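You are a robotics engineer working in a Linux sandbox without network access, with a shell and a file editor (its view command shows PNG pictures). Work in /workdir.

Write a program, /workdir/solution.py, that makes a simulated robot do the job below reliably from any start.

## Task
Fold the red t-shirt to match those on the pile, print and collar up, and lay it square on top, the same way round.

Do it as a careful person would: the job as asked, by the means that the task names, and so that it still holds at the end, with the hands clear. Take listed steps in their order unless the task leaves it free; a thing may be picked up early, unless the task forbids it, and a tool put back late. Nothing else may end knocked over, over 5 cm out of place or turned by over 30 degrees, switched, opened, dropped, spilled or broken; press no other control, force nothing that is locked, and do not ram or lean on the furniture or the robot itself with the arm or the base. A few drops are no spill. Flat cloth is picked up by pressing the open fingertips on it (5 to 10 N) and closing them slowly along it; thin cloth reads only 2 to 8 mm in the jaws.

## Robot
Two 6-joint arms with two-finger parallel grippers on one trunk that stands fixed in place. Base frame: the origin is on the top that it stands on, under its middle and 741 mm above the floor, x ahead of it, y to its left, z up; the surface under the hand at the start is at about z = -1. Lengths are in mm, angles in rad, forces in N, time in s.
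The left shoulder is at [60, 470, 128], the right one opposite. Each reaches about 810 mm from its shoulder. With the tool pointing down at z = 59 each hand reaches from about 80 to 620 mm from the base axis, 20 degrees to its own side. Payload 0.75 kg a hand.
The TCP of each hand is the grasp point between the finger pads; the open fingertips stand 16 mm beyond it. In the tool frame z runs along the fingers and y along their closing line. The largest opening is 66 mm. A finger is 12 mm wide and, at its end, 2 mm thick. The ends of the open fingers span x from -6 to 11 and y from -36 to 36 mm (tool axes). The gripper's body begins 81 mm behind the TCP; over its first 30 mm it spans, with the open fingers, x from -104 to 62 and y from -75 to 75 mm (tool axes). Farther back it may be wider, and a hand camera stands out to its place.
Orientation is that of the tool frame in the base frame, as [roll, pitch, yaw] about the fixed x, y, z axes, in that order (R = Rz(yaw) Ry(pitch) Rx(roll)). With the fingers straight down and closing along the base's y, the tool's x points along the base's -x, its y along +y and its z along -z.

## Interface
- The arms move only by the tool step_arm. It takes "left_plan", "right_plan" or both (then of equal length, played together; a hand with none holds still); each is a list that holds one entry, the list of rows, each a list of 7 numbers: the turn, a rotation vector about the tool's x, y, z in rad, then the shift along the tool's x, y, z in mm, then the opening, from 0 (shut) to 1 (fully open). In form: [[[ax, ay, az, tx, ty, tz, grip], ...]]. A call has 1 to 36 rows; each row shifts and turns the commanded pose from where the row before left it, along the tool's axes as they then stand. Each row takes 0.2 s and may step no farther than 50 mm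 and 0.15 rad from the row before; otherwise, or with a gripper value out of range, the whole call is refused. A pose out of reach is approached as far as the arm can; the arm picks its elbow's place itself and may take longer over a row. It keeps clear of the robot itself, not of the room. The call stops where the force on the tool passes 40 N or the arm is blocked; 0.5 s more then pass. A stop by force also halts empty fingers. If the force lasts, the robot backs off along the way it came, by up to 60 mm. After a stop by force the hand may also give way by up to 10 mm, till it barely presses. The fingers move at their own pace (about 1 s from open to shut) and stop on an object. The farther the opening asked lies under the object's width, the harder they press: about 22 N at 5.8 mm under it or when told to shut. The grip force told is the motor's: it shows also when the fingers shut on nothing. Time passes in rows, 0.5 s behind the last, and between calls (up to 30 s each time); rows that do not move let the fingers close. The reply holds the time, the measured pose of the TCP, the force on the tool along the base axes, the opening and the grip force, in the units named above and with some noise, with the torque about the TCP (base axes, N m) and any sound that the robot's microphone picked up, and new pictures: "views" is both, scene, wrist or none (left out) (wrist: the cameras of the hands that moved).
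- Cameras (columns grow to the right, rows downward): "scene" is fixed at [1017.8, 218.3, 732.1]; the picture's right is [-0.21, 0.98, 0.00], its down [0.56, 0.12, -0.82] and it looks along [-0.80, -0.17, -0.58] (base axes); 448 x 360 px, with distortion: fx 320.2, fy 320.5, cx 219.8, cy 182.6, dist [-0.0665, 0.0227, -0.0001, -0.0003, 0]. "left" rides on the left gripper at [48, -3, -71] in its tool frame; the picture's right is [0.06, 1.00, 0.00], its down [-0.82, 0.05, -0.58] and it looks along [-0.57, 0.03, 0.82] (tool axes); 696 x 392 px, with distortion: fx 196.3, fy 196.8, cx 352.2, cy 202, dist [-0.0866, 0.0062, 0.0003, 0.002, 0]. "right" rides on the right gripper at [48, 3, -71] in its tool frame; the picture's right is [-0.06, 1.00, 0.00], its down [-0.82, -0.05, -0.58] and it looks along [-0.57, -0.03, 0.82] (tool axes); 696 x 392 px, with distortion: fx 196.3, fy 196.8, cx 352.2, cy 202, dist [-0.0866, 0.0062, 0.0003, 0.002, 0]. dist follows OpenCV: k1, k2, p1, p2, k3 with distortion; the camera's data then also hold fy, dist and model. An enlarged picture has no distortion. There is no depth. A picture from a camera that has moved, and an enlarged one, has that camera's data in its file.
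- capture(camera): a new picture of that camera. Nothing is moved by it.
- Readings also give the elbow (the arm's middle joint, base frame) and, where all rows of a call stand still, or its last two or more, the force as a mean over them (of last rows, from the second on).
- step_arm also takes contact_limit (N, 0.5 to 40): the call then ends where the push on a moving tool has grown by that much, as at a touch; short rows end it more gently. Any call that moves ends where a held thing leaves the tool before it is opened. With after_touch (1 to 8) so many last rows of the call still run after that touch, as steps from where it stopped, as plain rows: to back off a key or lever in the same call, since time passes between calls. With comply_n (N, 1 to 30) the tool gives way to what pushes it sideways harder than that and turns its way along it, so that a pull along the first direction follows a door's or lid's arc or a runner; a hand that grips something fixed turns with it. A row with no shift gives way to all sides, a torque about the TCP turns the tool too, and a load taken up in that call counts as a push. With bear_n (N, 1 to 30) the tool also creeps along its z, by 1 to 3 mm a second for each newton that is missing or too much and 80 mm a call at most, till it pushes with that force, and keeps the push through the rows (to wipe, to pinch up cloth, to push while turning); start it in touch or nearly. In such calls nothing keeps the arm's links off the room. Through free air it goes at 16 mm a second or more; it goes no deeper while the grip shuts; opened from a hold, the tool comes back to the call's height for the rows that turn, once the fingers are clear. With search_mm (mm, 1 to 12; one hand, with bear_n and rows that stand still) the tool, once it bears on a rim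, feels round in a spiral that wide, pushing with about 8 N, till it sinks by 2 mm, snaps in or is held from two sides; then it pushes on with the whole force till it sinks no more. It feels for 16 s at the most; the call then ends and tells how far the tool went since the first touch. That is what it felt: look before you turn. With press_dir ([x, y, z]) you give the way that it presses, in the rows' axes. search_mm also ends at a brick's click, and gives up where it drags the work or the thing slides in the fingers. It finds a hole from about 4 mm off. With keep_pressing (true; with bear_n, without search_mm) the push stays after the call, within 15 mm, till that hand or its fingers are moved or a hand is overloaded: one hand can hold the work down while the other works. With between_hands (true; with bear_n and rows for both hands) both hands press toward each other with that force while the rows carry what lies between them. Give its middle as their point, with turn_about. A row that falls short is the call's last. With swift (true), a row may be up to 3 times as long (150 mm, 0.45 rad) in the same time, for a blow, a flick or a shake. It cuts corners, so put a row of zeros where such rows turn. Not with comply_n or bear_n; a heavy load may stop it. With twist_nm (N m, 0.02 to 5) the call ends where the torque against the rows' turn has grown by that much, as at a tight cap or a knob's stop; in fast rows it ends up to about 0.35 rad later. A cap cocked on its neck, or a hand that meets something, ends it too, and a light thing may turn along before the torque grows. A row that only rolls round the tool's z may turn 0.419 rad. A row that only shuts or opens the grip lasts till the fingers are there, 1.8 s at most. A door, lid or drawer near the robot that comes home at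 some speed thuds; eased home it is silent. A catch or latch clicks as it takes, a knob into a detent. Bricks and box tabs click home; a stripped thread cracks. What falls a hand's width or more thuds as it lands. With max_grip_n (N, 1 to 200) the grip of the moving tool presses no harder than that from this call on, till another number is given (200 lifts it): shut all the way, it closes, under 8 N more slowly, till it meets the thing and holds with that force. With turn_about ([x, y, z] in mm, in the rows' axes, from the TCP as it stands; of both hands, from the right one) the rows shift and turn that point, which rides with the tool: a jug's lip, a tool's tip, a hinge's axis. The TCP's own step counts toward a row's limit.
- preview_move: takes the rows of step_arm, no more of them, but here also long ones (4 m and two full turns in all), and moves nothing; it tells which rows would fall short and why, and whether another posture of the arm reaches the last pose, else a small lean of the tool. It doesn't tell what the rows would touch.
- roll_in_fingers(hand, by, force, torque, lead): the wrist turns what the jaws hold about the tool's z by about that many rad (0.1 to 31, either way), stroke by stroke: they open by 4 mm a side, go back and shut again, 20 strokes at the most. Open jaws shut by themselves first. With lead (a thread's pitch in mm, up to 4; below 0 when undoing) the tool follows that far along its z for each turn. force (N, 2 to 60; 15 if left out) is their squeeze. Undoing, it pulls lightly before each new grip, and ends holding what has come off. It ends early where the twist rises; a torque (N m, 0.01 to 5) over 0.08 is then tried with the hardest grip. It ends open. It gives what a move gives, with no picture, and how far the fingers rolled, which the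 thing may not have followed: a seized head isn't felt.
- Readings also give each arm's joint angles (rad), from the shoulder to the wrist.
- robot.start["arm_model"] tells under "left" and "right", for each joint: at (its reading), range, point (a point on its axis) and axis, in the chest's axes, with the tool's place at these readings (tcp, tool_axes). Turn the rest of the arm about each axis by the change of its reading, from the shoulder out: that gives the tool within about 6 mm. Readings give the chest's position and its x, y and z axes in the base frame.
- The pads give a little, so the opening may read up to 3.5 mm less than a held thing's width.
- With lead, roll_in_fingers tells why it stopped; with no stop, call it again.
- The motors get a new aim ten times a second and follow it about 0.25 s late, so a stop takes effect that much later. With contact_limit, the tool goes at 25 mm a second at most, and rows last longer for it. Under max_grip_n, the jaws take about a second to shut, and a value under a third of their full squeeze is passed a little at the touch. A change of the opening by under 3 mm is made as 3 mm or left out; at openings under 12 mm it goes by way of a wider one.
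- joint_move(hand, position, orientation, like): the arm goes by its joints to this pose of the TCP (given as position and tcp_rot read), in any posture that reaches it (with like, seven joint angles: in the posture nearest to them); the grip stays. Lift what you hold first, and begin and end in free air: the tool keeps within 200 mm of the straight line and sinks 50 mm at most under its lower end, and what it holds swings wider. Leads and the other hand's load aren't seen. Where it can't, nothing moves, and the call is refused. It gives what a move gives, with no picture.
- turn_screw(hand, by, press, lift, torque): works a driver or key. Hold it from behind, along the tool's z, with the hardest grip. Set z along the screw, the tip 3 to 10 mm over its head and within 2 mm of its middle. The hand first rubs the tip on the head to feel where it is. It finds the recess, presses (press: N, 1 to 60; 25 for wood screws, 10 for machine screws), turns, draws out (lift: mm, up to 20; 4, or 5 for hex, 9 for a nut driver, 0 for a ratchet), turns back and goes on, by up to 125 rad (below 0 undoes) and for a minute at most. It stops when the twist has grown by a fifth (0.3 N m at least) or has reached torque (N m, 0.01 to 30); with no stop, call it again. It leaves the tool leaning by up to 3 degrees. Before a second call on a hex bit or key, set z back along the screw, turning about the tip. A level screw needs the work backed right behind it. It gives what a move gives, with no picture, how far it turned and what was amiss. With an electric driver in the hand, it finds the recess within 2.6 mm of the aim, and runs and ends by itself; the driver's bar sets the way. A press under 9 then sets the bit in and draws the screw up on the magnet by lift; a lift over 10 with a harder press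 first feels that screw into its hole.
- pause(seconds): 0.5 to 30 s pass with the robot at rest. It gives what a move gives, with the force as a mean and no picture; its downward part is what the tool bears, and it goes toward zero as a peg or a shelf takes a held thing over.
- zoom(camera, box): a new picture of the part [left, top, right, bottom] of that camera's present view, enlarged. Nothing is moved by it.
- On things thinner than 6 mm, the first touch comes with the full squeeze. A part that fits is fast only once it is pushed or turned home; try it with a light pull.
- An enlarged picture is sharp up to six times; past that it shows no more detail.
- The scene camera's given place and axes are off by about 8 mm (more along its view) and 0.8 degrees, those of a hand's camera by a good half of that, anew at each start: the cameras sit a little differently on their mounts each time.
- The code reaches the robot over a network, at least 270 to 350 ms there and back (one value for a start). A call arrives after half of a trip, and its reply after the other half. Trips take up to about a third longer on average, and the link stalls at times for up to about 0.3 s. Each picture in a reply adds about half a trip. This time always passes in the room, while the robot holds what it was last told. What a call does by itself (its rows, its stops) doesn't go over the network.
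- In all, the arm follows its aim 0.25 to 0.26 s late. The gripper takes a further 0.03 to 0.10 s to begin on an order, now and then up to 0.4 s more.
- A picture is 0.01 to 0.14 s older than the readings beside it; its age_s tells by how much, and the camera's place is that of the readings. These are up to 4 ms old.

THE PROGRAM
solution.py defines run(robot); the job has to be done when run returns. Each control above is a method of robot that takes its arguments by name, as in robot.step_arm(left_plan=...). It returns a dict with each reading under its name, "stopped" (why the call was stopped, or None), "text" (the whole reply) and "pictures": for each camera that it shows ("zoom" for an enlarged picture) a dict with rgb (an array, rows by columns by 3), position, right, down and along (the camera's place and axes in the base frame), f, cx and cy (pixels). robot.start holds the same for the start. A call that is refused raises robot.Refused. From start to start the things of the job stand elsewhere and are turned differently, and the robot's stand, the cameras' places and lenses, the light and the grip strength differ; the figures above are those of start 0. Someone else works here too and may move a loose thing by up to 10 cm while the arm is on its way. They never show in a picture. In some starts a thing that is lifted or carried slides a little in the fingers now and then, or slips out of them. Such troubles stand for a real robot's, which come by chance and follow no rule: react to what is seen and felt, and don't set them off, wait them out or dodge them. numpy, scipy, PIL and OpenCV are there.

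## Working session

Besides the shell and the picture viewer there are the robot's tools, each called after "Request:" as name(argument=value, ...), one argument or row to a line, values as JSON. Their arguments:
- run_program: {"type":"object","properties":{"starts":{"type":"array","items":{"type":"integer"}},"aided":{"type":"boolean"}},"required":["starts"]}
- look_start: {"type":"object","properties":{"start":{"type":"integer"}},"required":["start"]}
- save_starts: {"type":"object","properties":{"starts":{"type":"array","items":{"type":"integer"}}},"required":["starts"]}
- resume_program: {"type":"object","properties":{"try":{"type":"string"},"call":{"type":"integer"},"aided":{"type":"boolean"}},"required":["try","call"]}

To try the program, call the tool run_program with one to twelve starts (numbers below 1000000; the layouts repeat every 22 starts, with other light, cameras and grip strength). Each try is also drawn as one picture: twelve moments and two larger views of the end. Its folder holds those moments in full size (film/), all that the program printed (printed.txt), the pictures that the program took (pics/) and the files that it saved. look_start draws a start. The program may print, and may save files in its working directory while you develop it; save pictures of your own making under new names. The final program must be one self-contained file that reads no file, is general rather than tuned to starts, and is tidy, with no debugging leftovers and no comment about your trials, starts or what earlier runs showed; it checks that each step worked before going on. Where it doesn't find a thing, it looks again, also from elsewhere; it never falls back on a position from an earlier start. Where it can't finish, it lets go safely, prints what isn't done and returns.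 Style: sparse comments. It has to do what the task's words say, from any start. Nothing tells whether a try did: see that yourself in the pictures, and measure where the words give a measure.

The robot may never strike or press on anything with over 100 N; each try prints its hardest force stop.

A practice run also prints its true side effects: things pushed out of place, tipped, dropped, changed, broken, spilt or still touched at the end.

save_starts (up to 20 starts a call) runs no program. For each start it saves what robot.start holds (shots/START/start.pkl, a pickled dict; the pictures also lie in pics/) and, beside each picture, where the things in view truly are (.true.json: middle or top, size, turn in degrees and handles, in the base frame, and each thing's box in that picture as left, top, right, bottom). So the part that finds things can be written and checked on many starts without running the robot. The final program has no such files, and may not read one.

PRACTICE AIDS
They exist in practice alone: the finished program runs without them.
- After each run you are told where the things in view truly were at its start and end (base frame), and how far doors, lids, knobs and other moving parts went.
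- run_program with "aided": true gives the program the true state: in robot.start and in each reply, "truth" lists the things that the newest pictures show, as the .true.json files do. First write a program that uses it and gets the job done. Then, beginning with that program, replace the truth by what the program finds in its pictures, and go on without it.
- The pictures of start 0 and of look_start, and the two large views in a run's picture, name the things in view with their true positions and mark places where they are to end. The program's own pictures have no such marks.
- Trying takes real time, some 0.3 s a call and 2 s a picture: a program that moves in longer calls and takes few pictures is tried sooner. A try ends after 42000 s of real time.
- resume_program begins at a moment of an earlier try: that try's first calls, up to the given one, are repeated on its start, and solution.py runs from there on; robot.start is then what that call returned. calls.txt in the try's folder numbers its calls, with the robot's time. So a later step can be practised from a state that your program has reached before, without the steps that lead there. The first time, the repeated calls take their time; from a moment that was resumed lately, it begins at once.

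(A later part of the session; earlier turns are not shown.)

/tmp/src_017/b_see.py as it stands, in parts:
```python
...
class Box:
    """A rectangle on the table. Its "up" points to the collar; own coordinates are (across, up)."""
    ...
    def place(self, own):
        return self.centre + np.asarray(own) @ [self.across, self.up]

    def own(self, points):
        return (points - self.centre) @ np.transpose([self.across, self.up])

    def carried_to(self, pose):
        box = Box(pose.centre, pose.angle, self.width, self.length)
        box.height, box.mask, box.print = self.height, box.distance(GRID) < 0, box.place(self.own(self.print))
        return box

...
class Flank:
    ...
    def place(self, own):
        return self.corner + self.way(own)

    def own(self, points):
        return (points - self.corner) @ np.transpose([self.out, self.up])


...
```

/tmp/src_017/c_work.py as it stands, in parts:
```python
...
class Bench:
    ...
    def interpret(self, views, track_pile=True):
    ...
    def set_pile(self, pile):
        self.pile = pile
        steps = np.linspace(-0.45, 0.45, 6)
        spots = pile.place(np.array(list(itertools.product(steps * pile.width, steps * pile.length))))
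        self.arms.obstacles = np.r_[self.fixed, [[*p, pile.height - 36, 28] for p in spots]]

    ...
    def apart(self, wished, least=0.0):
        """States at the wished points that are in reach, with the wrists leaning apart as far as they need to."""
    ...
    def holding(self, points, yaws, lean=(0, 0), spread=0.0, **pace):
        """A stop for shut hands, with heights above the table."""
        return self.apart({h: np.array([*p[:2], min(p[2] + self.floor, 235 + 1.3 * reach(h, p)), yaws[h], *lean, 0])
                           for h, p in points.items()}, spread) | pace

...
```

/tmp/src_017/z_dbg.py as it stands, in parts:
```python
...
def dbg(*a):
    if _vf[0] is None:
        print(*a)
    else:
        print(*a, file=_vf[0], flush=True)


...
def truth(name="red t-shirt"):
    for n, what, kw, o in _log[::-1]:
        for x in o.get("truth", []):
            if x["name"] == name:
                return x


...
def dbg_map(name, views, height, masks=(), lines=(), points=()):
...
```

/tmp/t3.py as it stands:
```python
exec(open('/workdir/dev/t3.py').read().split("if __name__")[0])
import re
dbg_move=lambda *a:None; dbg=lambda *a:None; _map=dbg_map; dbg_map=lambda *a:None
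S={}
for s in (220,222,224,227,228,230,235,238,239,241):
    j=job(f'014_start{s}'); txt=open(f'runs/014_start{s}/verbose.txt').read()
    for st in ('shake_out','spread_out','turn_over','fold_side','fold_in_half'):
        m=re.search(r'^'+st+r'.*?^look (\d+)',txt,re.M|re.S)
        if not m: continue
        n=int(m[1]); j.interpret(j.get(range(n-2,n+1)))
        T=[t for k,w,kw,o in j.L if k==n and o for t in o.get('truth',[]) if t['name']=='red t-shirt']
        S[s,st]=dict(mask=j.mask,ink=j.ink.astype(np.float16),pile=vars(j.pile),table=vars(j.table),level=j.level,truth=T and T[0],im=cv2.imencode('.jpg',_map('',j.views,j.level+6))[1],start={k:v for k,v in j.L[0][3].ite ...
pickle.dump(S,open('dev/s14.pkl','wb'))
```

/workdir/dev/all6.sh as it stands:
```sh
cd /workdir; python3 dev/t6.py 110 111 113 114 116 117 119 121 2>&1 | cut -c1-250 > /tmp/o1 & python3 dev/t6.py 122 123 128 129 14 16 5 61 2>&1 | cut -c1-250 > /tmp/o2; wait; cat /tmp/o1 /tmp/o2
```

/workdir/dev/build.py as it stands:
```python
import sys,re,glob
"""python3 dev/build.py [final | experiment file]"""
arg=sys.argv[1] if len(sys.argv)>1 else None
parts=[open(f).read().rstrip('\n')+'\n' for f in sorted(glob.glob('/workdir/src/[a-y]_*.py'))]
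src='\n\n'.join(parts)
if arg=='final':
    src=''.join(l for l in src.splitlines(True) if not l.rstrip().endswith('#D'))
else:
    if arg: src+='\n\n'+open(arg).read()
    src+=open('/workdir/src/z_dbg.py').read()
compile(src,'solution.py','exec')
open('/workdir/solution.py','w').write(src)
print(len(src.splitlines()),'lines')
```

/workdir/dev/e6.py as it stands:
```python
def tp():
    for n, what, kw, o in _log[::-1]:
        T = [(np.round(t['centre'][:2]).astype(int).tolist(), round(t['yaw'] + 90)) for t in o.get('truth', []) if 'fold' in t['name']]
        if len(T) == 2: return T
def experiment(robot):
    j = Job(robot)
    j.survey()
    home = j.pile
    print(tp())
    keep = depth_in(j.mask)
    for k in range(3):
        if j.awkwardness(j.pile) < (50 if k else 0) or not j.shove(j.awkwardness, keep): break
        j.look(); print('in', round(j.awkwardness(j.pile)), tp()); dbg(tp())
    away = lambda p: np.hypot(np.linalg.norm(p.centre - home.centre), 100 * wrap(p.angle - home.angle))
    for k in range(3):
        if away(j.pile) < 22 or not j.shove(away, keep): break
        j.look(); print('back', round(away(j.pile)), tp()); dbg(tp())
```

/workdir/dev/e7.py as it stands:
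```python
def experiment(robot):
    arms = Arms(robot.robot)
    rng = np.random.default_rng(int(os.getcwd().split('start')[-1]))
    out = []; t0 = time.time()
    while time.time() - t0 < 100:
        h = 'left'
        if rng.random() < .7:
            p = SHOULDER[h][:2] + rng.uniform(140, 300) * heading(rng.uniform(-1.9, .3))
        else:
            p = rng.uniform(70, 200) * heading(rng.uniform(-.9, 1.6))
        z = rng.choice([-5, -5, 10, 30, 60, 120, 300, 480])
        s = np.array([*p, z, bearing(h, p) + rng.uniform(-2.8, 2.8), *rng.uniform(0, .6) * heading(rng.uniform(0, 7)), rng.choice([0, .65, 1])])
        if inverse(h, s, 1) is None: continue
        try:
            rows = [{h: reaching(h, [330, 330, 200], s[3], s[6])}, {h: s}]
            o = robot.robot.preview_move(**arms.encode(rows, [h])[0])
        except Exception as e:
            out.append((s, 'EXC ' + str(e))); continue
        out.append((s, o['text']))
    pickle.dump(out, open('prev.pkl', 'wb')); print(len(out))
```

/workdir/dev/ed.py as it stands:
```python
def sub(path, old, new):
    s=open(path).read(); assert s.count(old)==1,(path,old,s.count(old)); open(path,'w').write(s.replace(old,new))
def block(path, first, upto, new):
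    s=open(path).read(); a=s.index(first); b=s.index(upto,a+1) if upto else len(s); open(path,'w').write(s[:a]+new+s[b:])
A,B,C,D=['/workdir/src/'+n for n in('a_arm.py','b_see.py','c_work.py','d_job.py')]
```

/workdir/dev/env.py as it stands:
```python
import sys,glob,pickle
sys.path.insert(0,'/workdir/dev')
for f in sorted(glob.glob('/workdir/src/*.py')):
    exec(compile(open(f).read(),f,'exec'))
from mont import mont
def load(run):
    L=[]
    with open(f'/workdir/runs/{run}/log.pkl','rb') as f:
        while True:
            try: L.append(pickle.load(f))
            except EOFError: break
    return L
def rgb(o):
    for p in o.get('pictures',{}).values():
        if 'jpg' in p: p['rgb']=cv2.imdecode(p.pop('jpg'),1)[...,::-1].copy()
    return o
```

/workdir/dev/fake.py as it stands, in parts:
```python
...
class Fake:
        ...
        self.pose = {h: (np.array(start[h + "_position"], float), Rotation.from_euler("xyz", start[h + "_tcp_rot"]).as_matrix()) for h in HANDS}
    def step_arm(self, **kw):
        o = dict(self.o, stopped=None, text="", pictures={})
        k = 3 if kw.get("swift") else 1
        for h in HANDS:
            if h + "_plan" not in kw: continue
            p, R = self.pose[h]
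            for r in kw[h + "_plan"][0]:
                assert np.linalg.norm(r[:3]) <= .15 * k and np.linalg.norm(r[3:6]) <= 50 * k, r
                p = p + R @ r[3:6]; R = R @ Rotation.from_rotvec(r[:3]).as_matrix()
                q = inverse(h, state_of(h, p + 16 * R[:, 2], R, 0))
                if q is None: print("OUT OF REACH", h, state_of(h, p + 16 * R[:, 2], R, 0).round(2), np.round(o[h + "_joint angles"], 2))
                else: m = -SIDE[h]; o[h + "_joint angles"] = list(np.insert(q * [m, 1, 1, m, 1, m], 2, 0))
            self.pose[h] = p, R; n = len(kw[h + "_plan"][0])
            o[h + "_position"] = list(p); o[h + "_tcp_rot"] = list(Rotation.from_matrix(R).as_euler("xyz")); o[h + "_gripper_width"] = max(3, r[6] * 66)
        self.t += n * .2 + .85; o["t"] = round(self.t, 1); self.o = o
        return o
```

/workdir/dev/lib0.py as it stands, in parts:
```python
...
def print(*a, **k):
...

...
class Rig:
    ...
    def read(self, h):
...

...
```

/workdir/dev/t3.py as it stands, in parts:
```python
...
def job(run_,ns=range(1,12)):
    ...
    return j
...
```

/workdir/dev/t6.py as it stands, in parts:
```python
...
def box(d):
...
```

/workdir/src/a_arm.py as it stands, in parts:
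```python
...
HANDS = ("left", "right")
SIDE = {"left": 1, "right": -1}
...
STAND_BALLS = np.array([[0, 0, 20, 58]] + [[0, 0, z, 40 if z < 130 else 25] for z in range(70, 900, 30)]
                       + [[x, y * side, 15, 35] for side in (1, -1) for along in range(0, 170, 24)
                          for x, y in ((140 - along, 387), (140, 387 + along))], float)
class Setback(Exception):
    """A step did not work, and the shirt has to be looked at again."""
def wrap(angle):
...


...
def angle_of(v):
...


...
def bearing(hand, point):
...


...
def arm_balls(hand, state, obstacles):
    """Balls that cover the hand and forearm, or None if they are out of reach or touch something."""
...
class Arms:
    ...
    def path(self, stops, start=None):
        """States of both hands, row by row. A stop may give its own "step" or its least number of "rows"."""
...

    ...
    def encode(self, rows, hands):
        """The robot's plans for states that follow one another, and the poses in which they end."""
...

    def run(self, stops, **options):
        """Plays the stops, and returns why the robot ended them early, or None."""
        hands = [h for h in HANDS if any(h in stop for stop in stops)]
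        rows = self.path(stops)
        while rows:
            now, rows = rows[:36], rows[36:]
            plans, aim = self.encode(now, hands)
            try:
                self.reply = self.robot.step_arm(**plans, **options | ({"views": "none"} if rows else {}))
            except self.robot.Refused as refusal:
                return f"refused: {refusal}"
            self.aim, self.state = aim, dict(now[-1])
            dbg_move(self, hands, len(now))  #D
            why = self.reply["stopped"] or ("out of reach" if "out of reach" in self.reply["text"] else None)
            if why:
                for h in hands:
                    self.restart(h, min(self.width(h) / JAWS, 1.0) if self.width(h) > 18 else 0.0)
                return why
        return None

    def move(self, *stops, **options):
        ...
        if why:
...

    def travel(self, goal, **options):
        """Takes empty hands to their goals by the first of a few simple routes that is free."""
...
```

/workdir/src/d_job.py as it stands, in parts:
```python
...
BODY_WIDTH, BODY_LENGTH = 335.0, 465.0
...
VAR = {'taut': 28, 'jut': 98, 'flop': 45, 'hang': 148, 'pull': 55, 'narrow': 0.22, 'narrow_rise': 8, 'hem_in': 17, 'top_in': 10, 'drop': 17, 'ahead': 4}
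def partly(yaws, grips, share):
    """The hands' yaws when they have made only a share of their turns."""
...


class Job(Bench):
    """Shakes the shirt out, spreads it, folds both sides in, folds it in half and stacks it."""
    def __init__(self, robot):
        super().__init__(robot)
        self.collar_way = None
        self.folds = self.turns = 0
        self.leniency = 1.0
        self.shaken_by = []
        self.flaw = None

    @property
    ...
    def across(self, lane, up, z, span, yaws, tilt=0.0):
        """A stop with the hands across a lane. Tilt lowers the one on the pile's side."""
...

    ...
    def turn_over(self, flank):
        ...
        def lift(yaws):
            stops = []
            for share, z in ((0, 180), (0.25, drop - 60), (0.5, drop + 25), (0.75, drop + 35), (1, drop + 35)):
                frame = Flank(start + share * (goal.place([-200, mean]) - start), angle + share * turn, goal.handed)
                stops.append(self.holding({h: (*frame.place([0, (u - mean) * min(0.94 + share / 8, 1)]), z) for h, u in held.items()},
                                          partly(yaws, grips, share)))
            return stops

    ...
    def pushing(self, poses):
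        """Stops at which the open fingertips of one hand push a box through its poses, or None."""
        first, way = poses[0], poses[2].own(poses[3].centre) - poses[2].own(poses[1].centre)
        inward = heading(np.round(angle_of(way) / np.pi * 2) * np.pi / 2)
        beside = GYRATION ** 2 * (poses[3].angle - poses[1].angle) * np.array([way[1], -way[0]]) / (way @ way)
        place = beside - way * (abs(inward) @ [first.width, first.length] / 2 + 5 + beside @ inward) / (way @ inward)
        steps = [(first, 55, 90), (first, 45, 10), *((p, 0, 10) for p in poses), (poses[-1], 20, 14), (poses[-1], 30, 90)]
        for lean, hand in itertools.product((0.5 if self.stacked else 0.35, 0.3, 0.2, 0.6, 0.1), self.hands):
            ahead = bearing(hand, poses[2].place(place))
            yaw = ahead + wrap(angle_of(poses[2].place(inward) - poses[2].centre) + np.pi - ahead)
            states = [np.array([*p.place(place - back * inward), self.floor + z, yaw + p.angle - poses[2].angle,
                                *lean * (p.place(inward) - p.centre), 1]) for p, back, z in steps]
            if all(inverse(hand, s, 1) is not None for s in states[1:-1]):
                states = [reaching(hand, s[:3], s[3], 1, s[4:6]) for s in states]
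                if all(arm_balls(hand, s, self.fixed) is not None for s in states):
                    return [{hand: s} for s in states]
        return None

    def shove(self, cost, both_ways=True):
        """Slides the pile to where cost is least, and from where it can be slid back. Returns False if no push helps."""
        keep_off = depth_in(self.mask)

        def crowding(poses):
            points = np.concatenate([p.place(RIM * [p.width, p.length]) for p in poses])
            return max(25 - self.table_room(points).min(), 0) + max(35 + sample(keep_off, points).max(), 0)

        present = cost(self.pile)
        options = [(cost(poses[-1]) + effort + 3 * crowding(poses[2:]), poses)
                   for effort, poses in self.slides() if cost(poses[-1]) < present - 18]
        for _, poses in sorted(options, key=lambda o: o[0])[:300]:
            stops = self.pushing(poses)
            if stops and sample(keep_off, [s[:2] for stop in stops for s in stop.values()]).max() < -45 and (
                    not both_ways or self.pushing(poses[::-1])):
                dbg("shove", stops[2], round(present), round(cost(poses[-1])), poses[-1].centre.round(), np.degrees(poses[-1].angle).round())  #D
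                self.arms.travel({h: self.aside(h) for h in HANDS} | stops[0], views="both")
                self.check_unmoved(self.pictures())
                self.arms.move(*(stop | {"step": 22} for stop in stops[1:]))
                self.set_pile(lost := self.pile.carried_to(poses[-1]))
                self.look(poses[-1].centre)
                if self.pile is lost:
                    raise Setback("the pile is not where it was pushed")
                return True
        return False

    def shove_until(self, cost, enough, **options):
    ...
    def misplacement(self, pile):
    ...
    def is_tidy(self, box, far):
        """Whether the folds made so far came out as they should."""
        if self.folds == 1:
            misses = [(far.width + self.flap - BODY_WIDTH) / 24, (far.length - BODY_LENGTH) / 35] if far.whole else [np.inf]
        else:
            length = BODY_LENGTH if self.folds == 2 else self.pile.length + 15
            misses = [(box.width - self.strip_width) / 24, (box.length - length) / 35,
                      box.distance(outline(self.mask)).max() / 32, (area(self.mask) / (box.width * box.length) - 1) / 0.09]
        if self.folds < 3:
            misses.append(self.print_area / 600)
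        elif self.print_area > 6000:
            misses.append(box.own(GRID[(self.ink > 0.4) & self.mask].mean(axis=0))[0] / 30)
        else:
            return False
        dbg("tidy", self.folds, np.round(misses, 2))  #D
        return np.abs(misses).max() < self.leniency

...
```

```bash
cd /workdir && cat > /tmp/p2.py <<'EOF'
exec(open('/workdir/dev/ed.py').read())
sub(D,"""        steps = [(first, 55, 90), (first, 45, 10), *((p, 0, 10) for p in poses), (poses[-1], 20, 14), (poses[-1], 30, 90)]
        for lean, hand in itertools.product((0.5 if self.stacked else 0.35, 0.3, 0.2, 0.6, 0.1), self.hands):
""","""        if any(np.linalg.norm(first.place(place) - spot) < 25 for spot in self.failed_pushes):
            return None
        for lean, hand, run_up in itertools.product((0.5 if self.stacked else 0.35, 0.3, 0.2, 0.6, 0.1), self.hands, (45, 28)):
            steps = [(first, run_up + 10, 90), (first, run_up, 10), *((p, 0, 10) for p in poses),
                     (poses[-1], 20, 14), (poses[-1], 30, 90)]
""")
sub(D,"""                self.arms.move(*(stop | {"step": 22} for stop in stops[1:]))
""","""                why = self.arms.run([stop | {"step": 22} for stop in stops[1:]])
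                if why:
                    self.failed_pushes += [s[:2] for s in stops[2].values()]
                    raise Setback(f"a push ended early: {why}")
""")
sub(D,"""        self.shaken_by = []
        self.flaw = None
""","""        self.shaken_by, self.failed_pushes = [], []
        self.flaw = None
""")
sub(D,"""                stops.append(self.holding({h: (*frame.place([0, (u - mean) * min(0.94 + share / 8, 1)]), z) for h, u in held.items()},
                                          partly(yaws, grips, share)))
""","""                points = {h: frame.place([0, (u - mean) * min(0.94 + share / 8, 1)]) for h, u in held.items()}
                ahead = max(150 - min(p[0] for p in points.values()), 0)
                stops.append(self.holding({h: (p[0] + ahead, p[1], z) for h, p in points.items()}, partly(yaws, grips, share)))
""")
EOF
python3 /tmp/p2.py; grep -n "^look\|^TOP" runs/017_start569/verbose.txt | cut -c1-200; cat dev/t8.py; cat dev/mk.py
```

```text
16:look 11 area 27737.5 pile [284. 204.] -153.0 203 223 34 [  1. -60.]
30:look 22 area 28700.0 pile [256. 267.] -167.0 204 226 34 [ -3. -59.]
46:look 33 area 110118.75 pile [256. 266.] -167.0 203 225 34 [ -2. -58.]
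60:look 44 area 105375.0 pile [255. 266.] -167.0 204 224 34 [ -2. -58.]
74:look 54 area 129743.75 pile [256. 266.] -168.0 203 225 34 [ -0. -59.]
88:look 63 area 86062.5 pile [256. 265.] -168.0 201 224 34 [  1. -59.]
105:look 74 area 46150.0 pile [256. 265.] -167.0 204 225 34 [ -2. -59.]
117:look 82 area 45593.75 pile [263. 244.] -175.0 202 224 34 [ -1. -59.]
136:look 97 area 0.0 pile [263. 244.] -175.0 202 224 34 [ -1. -59.]
137:TOP [0. 4.] 212 205 -1.0 64.0 [15. 47.] [  5.   5. -12.   4.]
145:look 102 area 0.0 pile [259. 242.] -176.0 212 204 64 [ 16. -15.]
153:look 107 area 0.0 pile [259. 244.] -176.0 214 206 64 [ 15. -14.]
161:look 112 area 0.0 pile [259. 243.] -176.0 214 205 64 [ 15. -14.]
"""replays the looks of a run through run(), on the stand-in robot"""
exec(open('/workdir/dev/t3.py').read().split("if __name__")[0])
import re
r=sys.argv[1]; L=load(r); txt=open(f'runs/{r}/verbose.txt').read()
looks=[];ns=[]
for l in txt.splitlines():
    m=re.match(r'\[(\d+)\] (\S+)',l)
    if m: ns=ns+[int(m[1])] if m[2].startswith('tour') else []
    if l.startswith('look'): looks.append(ns); ns=[]
dbg_move=lambda *a:None
_d=dbg
def dbg(*a):
    if a[0] not in('plan','calibration','look','stale views'): _d(' '.join(map(str,a))[:1500 if a[0]=='SETBACK' else 170])
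Job.check_unmoved=lambda *a:None
def tour(j,poses,hands=HANDS):
    if hands!=HANDS: return []
    ns=looks.pop(0)
    return [View(c,o).correct(j.errors) for n,what,kw,o in L if n in ns and o for c in rgb(o)['pictures']]
Job.tour=tour
_i=Job.__init__
def init(j,r): _i(j,r); j.leniency=1.5
Job.__init__=init
_run(Fake(L[0][3]))
"""python3 dev/mk.py run starts : cache masks of all looks"""
exec(open('/workdir/dev/t3.py').read().split("if __name__")[0])
import re
dbg=lambda *a:None; dbg_map=lambda *a:None
for d in sys.argv[1:]:
    r=d.split('/')[-1]; j=job(r); txt=open(f'runs/{r}/verbose.txt').read(); cur='start'; laid=None; out=[]
    for l in txt.splitlines():
        w=l.split()[0] if l.split() else ''
        if w in 'shake_out draw_in spread_out turn_over fold_side fold_in_half stack'.split(): cur=w
        if w in('turn_over','spread_out'):
            m=re.search(r'\[ *([-\d.]+) +([-\d.]+) *\] ([-\d.]+)',l); laid=np.radians(float(m[3]))+np.pi*(w=='spread_out')
        m=re.match(r'look (\d+)',l)
        if m and cur and cur!='stack':
            n=int(m[1])
            try: j.interpret(j.get((n-2,n-1,n)))
            except Setback: continue
            T=[t for l in j.L if l[0]==n and l[3] for t in l[3].get('truth',[]) if t['name']=='red t-shirt']
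            out.append(dict(n=n,stage=cur,laid=laid,mask=j.mask,ink=j.ink.astype(np.float16),pile=vars(j.pile),table=vars(j.table),level=j.level,truth=T[0] if T else None)); cur=None
    pickle.dump(out,open(f'runs/{r}/masks.pkl','wb'))
```

```bash
cd /workdir && cat dev/t3.py | head -30; cat > /tmp/t9.py <<'EOF'
exec(open('/workdir/dev/t3.py').read().split("if __name__")[0])
dbg_move=lambda *a:None; dbg_map=lambda *a:None
j=job('017_start569'); j.interpret(j.get((9,10,11))); j.home=Box(j.pile.centre,j.pile.angle); j.floor=j.level
j.interpret(j.get((77,78,79,80,81,82))); j.mask=j.mask&False; j.stacked=True; j.pile.height+=30
Job.check_unmoved=lambda *a:None
def look(j,*a): j.pile=j.pile.carried_to(j.pile)
Job.look=look
print(j.pile.centre,j.misplacement(j.pile))
j.shove_until(j.misplacement,27,both_ways=False); print(j.pile.centre,j.misplacement(j.pile))
EOF
python3 /tmp/t9.py
```

```text
exec(open('/workdir/dev/env.py').read()); exec(open('/workdir/dev/fake.py').read())
def job(run_,ns=range(1,12)):
    L=load(run_); j=Job(Fake(L[0][3])); j.errors,j.level=[l[2] for l in L if l[1]=='calibration'][0][:2]; j.floor=j.level
    get=lambda ns:[View(c,o).correct(j.errors) for n,what,kw,o in L if n in ns and o for c in rgb(o)['pictures']]
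    V=get(range(1,12)); j.table=find_table(V,j.level); j.interpret(V); j.get=get; j.L=L
    return j
if __name__=='__main__':
  dbg_move=lambda *a:None
  ims=[]
  for d in sorted(glob.glob('runs/008_*'))+sorted(glob.glob('runs/007_*')):
    j=job(d[5:]); print('==',d,[(t['centre'],t['yaw']+90) for t in j.L[11][3]['truth'] if 'fold' in t['name'] and t['centre'][2]>15]); t=time.time()
    j.feel_table(); p=j.tip_pairs()[0]
    print(j.shake_out(p) or ('draw',j.draw_in(p)), round(time.time()-t,1))
    if d[-2:] in('16','61') and '007' in d:
        j.interpret(j.get((23,24,25)))
        for f in flanks(j.mask): print(f.corner,f.angle,f.handed,f.misfit,f.width,f.length,j.turn_over(f))
    g=j.folding_place()
    ims.append(dbg_map('',j.views,j.level+6,[j.mask],[j.pile,j.table,g.place([[-70,0],[-70,465],[-345,430],[-435,330],[-345,290],[-345,0],[0,0]])],[t[0] for t in p.values()]))
  mont(ims,'pics/a.png',4,500)
look 0 area 27737.5 pile [284. 204.] -153.0 203 223 34 [  1. -60.]
look 0 area 28787.5 pile [284. 205.] -152.0 206 227 34 [ -1. -59.]
look 0 area 45593.75 pile [263. 244.] -175.0 202 224 34 [ -1. -59.]
[263.06734659 244.24199231] 59.60158316103855
shove {'left': array([234.05919259, 348.35169968,   6.81491768,   1.65279745,   0.01638185,  -0.19932796,   1.        ])} 60 29 [265. 199.] -164.0
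shove {'left': array([166.96467461, 114.83631207,   6.81491768,  -2.85959153,   0.28815015,   0.08348348,   1.        ])} 29 10 [292. 211.] -152.0
[292.2959955  210.50466933] 9.895097292431435
```

```bash
cd /workdir && grep -l preview dev/*.py; grep -h -i "preview" -A6 dev/e6.py dev/e7.py | head -60; grep -l -i "would meet" runs/*/verbose.txt runs/*/printed.txt | head -30
```

```text
dev/e7.py
            o = robot.robot.preview_move(**arms.encode(rows, [h])[0])
        except Exception as e:
            out.append((s, 'EXC ' + str(e))); continue
        out.append((s, o['text']))
    pickle.dump(out, open('prev.pkl', 'wb')); print(len(out))
runs/009_start128/verbose.txt
runs/009_start14/verbose.txt
runs/010_start119/verbose.txt
runs/016_start449/verbose.txt
runs/017_start569/verbose.txt
```

```bash
cd /workdir && cat dev/e7.py; ls runs/*/prev.pkl; python3 - <<'EOF'
import pickle,glob,collections,re
for f in glob.glob('/workdir/runs/*/prev.pkl'):
    o=pickle.load(open(f,'rb')); print(f,len(o))
    c=collections.Counter(re.sub(r'[\d.]+','#',t) for s,t in o)
    for k,v in c.most_common(8): print(v,k[:600])
EOF
grep -h -B1 "would meet" runs/016_start449/verbose.txt runs/010_start119/verbose.txt | cut -c1-330
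```

```text
def experiment(robot):
    arms = Arms(robot.robot)
    rng = np.random.default_rng(int(os.getcwd().split('start')[-1]))
    out = []; t0 = time.time()
    while time.time() - t0 < 100:
        h = 'left'
        if rng.random() < .7:
            p = SHOULDER[h][:2] + rng.uniform(140, 300) * heading(rng.uniform(-1.9, .3))
        else:
            p = rng.uniform(70, 200) * heading(rng.uniform(-.9, 1.6))
        z = rng.choice([-5, -5, 10, 30, 60, 120, 300, 480])
        s = np.array([*p, z, bearing(h, p) + rng.uniform(-2.8, 2.8), *rng.uniform(0, .6) * heading(rng.uniform(0, 7)), rng.choice([0, .65, 1])])
        if inverse(h, s, 1) is None: continue
        try:
            rows = [{h: reaching(h, [330, 330, 200], s[3], s[6])}, {h: s}]
            o = robot.robot.preview_move(**arms.encode(rows, [h])[0])
        except Exception as e:
            out.append((s, 'EXC ' + str(e))); continue
        out.append((s, o['text']))
    pickle.dump(out, open('prev.pkl', 'wb')); print(len(out))
runs/011_start10/prev.pkl
runs/011_start113/prev.pkl
runs/011_start15/prev.pkl
runs/011_start2/prev.pkl
/workdir/runs/011_start15/prev.pkl 306
240 every row is in reach
37 left hand would fall short: row #, # (row #: joint # at its end (# is at the shoulder); short by # mm and # rad; another posture of the arm reaches the last pose)
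8 left hand would fall short: row # (row #: the arm would meet the robot's body; short by # mm and # rad; no clear posture reaches the last pose from here; it does with the tool turned by [-#, #, -#] rad about the base axes)
7 left hand would fall short: row # (row #: the arm would meet the robot's body; short by # mm and # rad; no clear posture reaches the last pose from here)
3 left hand would fall short: row # (row #: the arm would meet the robot's body; short by # mm and # rad; no clear posture reaches the last pose from here; it does with the tool turned by [-#, #, #] rad about the base axes)
2 left hand would fall short: row # (row #: the arm would meet the robot's body; short by # mm and # rad; no clear posture reaches the last pose from here; it does with the tool turned by [#, #, -#] rad about the base axes)
2 left hand would fall short: row # (row #: joint # at its end (# is at the shoulder); short by # mm and # rad; another posture of the arm reaches the last pose)
2 left hand would fall short: row #, # (row #: joint # at its end (# is at the shoulder); short by # mm and # rad; no clear posture reaches the last pose from here)
/workdir/runs/011_start113/prev.pkl 298
214 every row is in reach
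31 left hand would fall short: row #, # (row #: joint # at its end (# is at the shoulder); short by # mm and # rad; another posture of the arm reaches the last pose)
10 left hand would fall short: row # (row #: the arm would meet the robot's body; short by # mm and # rad; no clear posture reaches the last pose from here; it does with the tool turned by [#, #, -#] rad about the base axes)
9 left hand would fall short: row # (row #: the arm would meet the robot's body; short by # mm and # rad; no clear posture reaches the last pose from here; it does with the tool turned by [#, #, #] rad about the base axes)
9 left hand would fall short: row # (row #: the arm would meet the robot's body; short by # mm and # rad; no clear posture reaches the last pose from here; it does with the tool turned by [-#, #, -#] rad about the base axes)
8 left hand would fall short: row # (row #: the arm would meet the robot's body; short by # mm and # rad; no clear posture reaches the last pose from here)
4 left hand would fall short: row # (row #: the arm would meet the robot's body; short by # mm and # rad; no clear posture reaches the last pose from here; it does with the tool turned by [-#, #, #] rad about the base axes)
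2 left hand would fall short: row #, # (row #: joint # at its end (# is at the shoulder); short by # mm and # rad; no clear posture reaches the last pose from here; it does with the tool turned by [-#, #, #] rad about the base axes)
/workdir/runs/011_start10/prev.pkl 323
251 every row is in reach
32 left hand would fall short: row #, # (row #: joint # at its end (# is at the shoulder); short by # mm and # rad; another posture of the arm reaches the last pose)
8 left hand would fall short: row # (row #: the arm would meet the robot's body; short by # mm and # rad; no clear posture reaches the last pose from here)
8 left hand would fall short: row # (row #: the arm would meet the robot's body; short by # mm and # rad; no clear posture reaches the last pose from here; it does with the tool turned by [#, #, #] rad about the base axes)
4 left hand would fall short: row # (row #: the arm would meet the robot's body; short by # mm and # rad; no clear posture reaches the last pose from here; it does with the tool turned by [#, #, -#] rad about the base axes)
4 left hand would fall short: row # (row #: the arm would meet the robot's body; short by # mm and # rad; no clear posture reaches the last pose from here; it does with the tool turned by [-#, #, -#] rad about the base axes)
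3 left hand would fall short: row # (row #: the arm would meet the robot's body; short by # mm and # rad; no clear posture reaches the last pose from here; it does with the tool turned by [-#, -#, #] rad about the base axes)
3 left hand would fall short: row #, # (row #: joint # at its end (# is at the shoulder); short by # mm and # rad; no clear posture reaches the last pose from here; it does with the tool turned by [-#, #, #] rad about the base axes)
/workdir/runs/011_start2/prev.pkl 307
226 every row is in reach
30 left hand would fall short: row #, # (row #: joint # at its end (# is at the shoulder); short by # mm and # rad; another posture of the arm reaches the last pose)
11 left hand would fall short: row # (row #: the arm would meet the robot's body; short by # mm and # rad; no clear posture reaches the last pose from here; it does with the tool turned by [#, #, #] rad about the base axes)
10 left hand would fall short: row # (row #: the arm would meet the robot's body; short by # mm and # rad; no clear posture reaches the last pose from here; it does with the tool turned by [#, #, -#] rad about the base axes)
9 left hand would fall short: row # (row #: the arm would meet the robot's body; short by # mm and # rad; no clear posture reaches the last pose from here; it does with the tool turned by [-#, #, -#] rad about the base axes)
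8 left hand would fall short: row # (row #: the arm would meet the robot's body; short by # mm and # rad; no clear posture reaches the last pose from here)
3 left hand would fall short: row # (row #: the arm would meet the robot's body; short by # mm and # rad; no clear posture reaches the last pose from here; it does with the tool turned by [-#, #, #] rad about the base axes)
2 left hand would fall short: row #, # (row #: joint # at its end (# is at the shoulder); short by # mm and # rad; no clear posture reaches the last pose from here)
[78] shove<shove_until t=328.9 real=2614 rows=1 | l [260 480 290] e[ 0 -1  4] F[ 0 -1  2] w66.0 | r [  34 -264   89] e[ 3 -1  1] F[0 1 3] w66.0
[79] shove<shove_until t=332.4 real=2617 rows=24 right hand out of reach, approached as far as the arm can: row 10 (row 10: the arm would meet the robot's body | r [ 249 -325   89] e[-121   29  -79] F[-1  4  0] w66.0
--
unmoved pile 0.0
[16] shove<experiment t=67.2 real=106 rows=24 right hand out of reach, approached as far as the arm can: row 4 (row 4: the arm would meet the robot's body;  | r [ 299 -314   84] e[ -71 -107  -45] F[0 0 3] w65.7
```

```bash
cd /workdir && cat > /tmp/p3.py <<'EOF'
exec(open('/workdir/dev/ed.py').read())
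block(D,"""                why = self.arms.run([stop | {"step": 22}""","""                self.set_pile(lost""","""                push = [stop | {"step": 22} for stop in stops[1:]]
                self.failed_pushes += [s[:2] for s in stops[2].values()]
                if self.arms.would_fall_short(push):
                    dbg("PREVIEW short")  #D
                    continue
                self.arms.move(*push)
                self.failed_pushes.pop()
""")
sub(A,'''    def run(self, stops, **options):
''','''    def would_fall_short(self, stops):
        plans = self.encode(self.path(stops)[:36], [h for h in HANDS if h in stops[0]])[0]
        return "fall short" in self.robot.preview_move(**plans)["text"]

    def run(self, stops, **options):
''')
sub('/workdir/dev/fake.py',"    def step_arm(self","    def preview_move(self, **kw): return {'text': 'ok'}\n    def step_arm(self")
EOF
python3 /tmp/p3.py; cat > /tmp/t10.py <<'EOF'
exec(open('/workdir/dev/env.py').read())
import re,collections
c=collections.Counter()
for f in glob.glob('/workdir/runs/*/prev.pkl'):
    for s,t in pickle.load(open(f,'rb')):
        if 'joint' in t or 'EXC' in t: continue
        real='meet' in t; mod=arm_balls('left',s,STAND_BALLS) is None
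        c[real,mod]+=1
        if real and not mod: print(s.round(2),re.search(r'short by [^;]*',t)[0])
print(c)
EOF
python3 /tmp/t10.py
```

```text
[184.12 388.94  60.    -1.37   0.    -0.     0.  ] short by 5.0 mm and 0.0 rad
[131.16 345.6   60.    -2.85   0.13   0.4    0.65] short by 3.0 mm and 0.0 rad
Counter({(False, False): 841, (True, True): 137, (False, True): 90, (True, False): 2})
```

```bash
cd /workdir && for s in 552 555 558 563 564 565 566 567 569 571; do echo $s $(grep -h "^box 3\|^hem end\|^fold_in_half" runs/017_start$s/verbose.txt | sed -e 's/far {.*//' -e 's/\(\.[0-9]\)[0-9]*/\1/g' -e 's/array//g'); done
```

```text
552 fold_in_half [ 280. -183.] 201 447 225.4 {'left': ([-80.8, 181.8]), 'right': ([ 84.8, 189.5])} 320 74 hem end 96.4 87.2 -6.7 box 3 [251. -48.] 281.0 209 219 ink 10868.7
555 fold_in_half [ 285. -178.] 200 458 232.8 {'left': ([-80.6, 196.2]), 'right': ([ 83.8, 187.5])} 305 74 hem end 75.9 66.3 -28.9 box 3 [232. -63.] 283.0 203 240 ink 10493.7
558 fold_in_half [ 273. -173.] 204 457 228.8 {'left': ([-83.3, 188.1]), 'right': ([ 92.6, 184.7])} 315 74 hem end 86.3 85.9 -21.4 box 3 [237. -36.] 277.0 205 242 ink 11250.0
563 fold_in_half [279. 174.] 199 462 234.0 {'right': ([ 82.7, 190.6]), 'left': ([-81.2, 194.9])} 325 74 hem end 94.1 97.4 7.5 box 3 [243. 32.] 81.0 210 241 ink 10706.2
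564 fold_in_half [ 271. -169.] 202 461 231.2 {'left': ([-82.6, 192.3]), 'right': ([ 85.1, 190.8])} 315 74 hem end 84.5 79.1 -21.9 box 3 [228. -39.] 283.0 204 239 ink 10206.2
565 fold_in_half [ 281. -182.] 206 464 235.3 {'left': ([-82.5, 189.7]), 'right': ([ 86.2, 203.7])} 335 74 hem end 103.1 99.5 -19.7 box 3 [230. -30.] 286.0 217 234 ink 10531.2
566 fold_in_half [ 273. -166.] 195 461 231.7 {'left': ([-77.1, 173.7]), 'right': ([ 86.4, 190.4])} 315 74 hem end 84.6 78.3 -10.2 box 3 [239. -36.] 278.0 204 248 ink 10250.0
567 fold_in_half [ 294. -181.] 203 446 225.9 {'left': ([-84.4, 186.3]), 'right': ([ 82.4 , 186.8])} 325 74 hem end 101.8 97.3 -7.0 box 3 [261. -30.] 282.0 218 228 ink 9893.7
569 fold_in_half [ 288. -173.] 191 449 227.3 {'left': ([-71.8, 190.3]), 'right': ([ 80.5, 186.3])} 320 74 hem end 95.4 84.9 -1.5 box 3 [262. -31.] 281.0 202 233 ink 11268.7
571 fold_in_half [ 283. -179.] 203 449 227.3 {'left': ([-83.7, 184.0]), 'right': ([ 88.8, 182.2 ])} 325 74 hem end 100.4 98.4 -4.8 box 3 [244. -27.] 283.0 208 222 ink 10693.7
```

```bash
cd /workdir && cat > /tmp/p4.py <<'EOF'
exec(open('/workdir/dev/ed.py').read())
sub(D,"""            length = BODY_LENGTH if self.folds == 2 else self.pile.length + 15
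            misses = [(box.width - self.strip_width) / 24, (box.length - length) / 35,
""","""            length = BODY_LENGTH - 5 if self.folds == 2 else self.pile.length + 24
            misses = [(box.width - self.strip_width) / 24, (box.length - length) / 29,
""")
EOF
python3 /tmp/p4.py; cat > dev/e5.py <<'EOF'
VARS = {}
VAR['limit'] = 3000


def tweak(job):
    inspect_ = job.inspect
    def patted():
        inspect_()
        if not job.stacked:
            return
        pile, arms = job.pile, job.arms
        t0 = truth()
        ways = {h: SIDE[h] * np.sign(pile.across[1]) for h in HANDS}
        def at(a, u, z, step=25):
            st = {}
            for h in HANDS:
                p = pile.place([ways[h] * a, u]); ahead = bearing(h, p)
                yaw = ahead + wrap(angle_of(ways[h] * pile.across) + np.pi - ahead)
                st[h] = np.array([*p, job.floor + 42 + z, yaw, *(-0.45 * ways[h] * pile.across), 0.6])
            return job.apart(st) | {"step": step}
        try:
            arms.travel({h: s for h, s in at(50, 0, 90).items() if h in HANDS})
            if int(os.getcwd().split("start")[-1]) % 2 == 0:
                arms.move(*[at(50, u, z) for u in (30, -25, -80) for z in (52, 14, 14, 52)], at(50, -80, 120))
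            else:
                arms.move(at(45, 10, 50), at(45, 10, 24), at(60, -95, 22, 10), at(60, -95, 120))
            job.look(pile.centre, track_pile=False)
            dbg_map("pat", job.views, job.level + 56, [], [pile])
            t1 = truth()
            dbg("PAT", t0["top_z"], t1["top_z"], *[pile.own(np.array(t["corners"])[:, :2]).round().tolist() for t in (t0, t1)])
        except Setback as e:
            dbg("PAT failed", e)
    job.inspect = patted
EOF
sh dev/all6.sh 2>&1 | grep "####\|Error\|Trace" | cut -c1-250; python3 dev/build.py dev/e5.py; rm -rf /tmp/src_018; cp -r src /tmp/src_018
```

```text
##### 110 [289. 250.] ([202, -60], -25, 3) ([142, -82], -10, 390, 9) ([240, -412], 102, 50, 55) 290 616 shake spread turnUP turnDOWN again side unstrip half unpack stack off [289. 250.] 169 0 0 255.3 14
##### 111 [ 267. -225.] ([232, 98], 25, 6) ([142, 90], 10, 390, 13) ([240, 412], -102, 49, 55) 275 631 push SHAKE-FAILS spread turnUP turnDOWN again side unstrip half unpack stack off push [ 297. -222.] -2 28 10 247.3 14
##### 113 [394. 347.] ([202, -8], -25, 0) ([142, -45], -15, 390, 8) ([248, -412], 102, 44, 55) 305 602 shake spread turnUP turnDOWN again side unstrip half unpack push stack off push [173. 220.] -159 0 1 276.7 16
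##### 114 [318. 112.] ([158, -68], -10, 7) ([142, -52], -15, 330, 5) ([240, -412], 102, 50, 55) 305 601 push shake spread turnUP turnDOWN again side unstrip half unpack stack off push [304. 262.] 180 27 1 274.5 15
##### 116 [192. 261.] ([172, -90], 0, 11) ([142, -75], -15, 330, 5) ([240, -412], 102, 50, 55) 305 601 shake spread turnUP turnDOWN again side unstrip half unpack push stack off [169. 242.] -159 9 31 263.4 14
##### 117 [355. 222.] ([195, -52], -25, 2) ([135, -68], -10, 390, 8) ([240, -412], 102, 48, 55) 305 601 push shake spread turnUP turnDOWN again side unstrip half unpack push stack off push [299. 255.] -188 4 26 279.2 17
##### 119 [ 212. -262.] ([240, 45], 25, 2) ([135, 68], 10, 390, 8) ([240, 412], -102, 50, 55) 305 601 shake spread turnUP turnDOWN again side unstrip half unpack push push stack off push push [ 357. -237.] 25 15 14 287.7 19
##### 121 [322. 454.] ([202, -8], -25, 0) ([142, -45], -15, 390, 8) ([240, -412], 102, 50, 55) 305 601 shake spread turnUP turnDOWN again side unstrip half unpack push stack off push [331. 244.] 168 5 1 280.1 17
##### 122 [352. 446.] ([202, -8], -25, 0) ([142, -45], -15, 390, 8) ([240, -412], 102, 54, 55) 305 601 shake spread turnUP turnDOWN again side unstrip half unpack push stack off push [327. 253.] 170 8 1 277.5 19
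##### 123 [ 199. -198.] ([202, 52], 25, 2) ([135, 68], 10, 390, 8) ([240, 412], -102, 48, 55) 305 601 push shake spread turnUP turnDOWN again side unstrip half unpack push push stack off push [ 332. -229.] 14 18 11 289.3 19
##### 128 [295. 276.] ([188, -75], -20, 4) ([135, -75], -10, 390, 9) ([240, -412], 102, 50, 55) 305 601 shake spread turnUP turnDOWN again side unstrip half unpack push stack off push [185. 228.] -165 0 16 272.3 16
##### 129 [276. 197.] ([158, -75], -10, 7) ([142, -68], -15, 330, 5) ([240, -412], 102, 49, 55) 305 601 push shake spread turnUP turnDOWN again side unstrip half unpack push stack off push push [232. 242.] -169 0 6 289.3 16
##### 14 [225. 198.] ([135, -68], -10, 11) ([128, -60], -10, 330, 7) ([225, -412], 102, 66, 55) 300 603 push shake spread turnUP turnDOWN again side unstrip half unpack stack off push [291. 278.] 166 30 1 277.1 14
##### 16 [351. 289.] ([188, -38], -20, 2) ([135, -68], -10, 390, 8) ([240, -412], 102, 50, 55) 305 601 shake spread turnUP turnDOWN again side unstrip half unpack push stack off push [338. 246.] 172 11 1 274.9 16
##### 5 [261. 221.] ([158, -75], -15, 8) ([150, -82], -15, 330, 5) ([240, -412], 102, 50, 55) 290 616 push shake spread turnUP turnDOWN again side unstrip half unpack stack off push [303. 237.] -180 5 1 272.3 14
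##### 61 [334. 327.] ([172, -15], -15, 3) ([135, -68], -10, 360, 7) ([225, -405], 98, 54, 55) 295 602 shake spread turnUP turnDOWN again side unstrip half unpack push stack off push [296. 246.] 173 0 1 274.7 16
1753 lines
```

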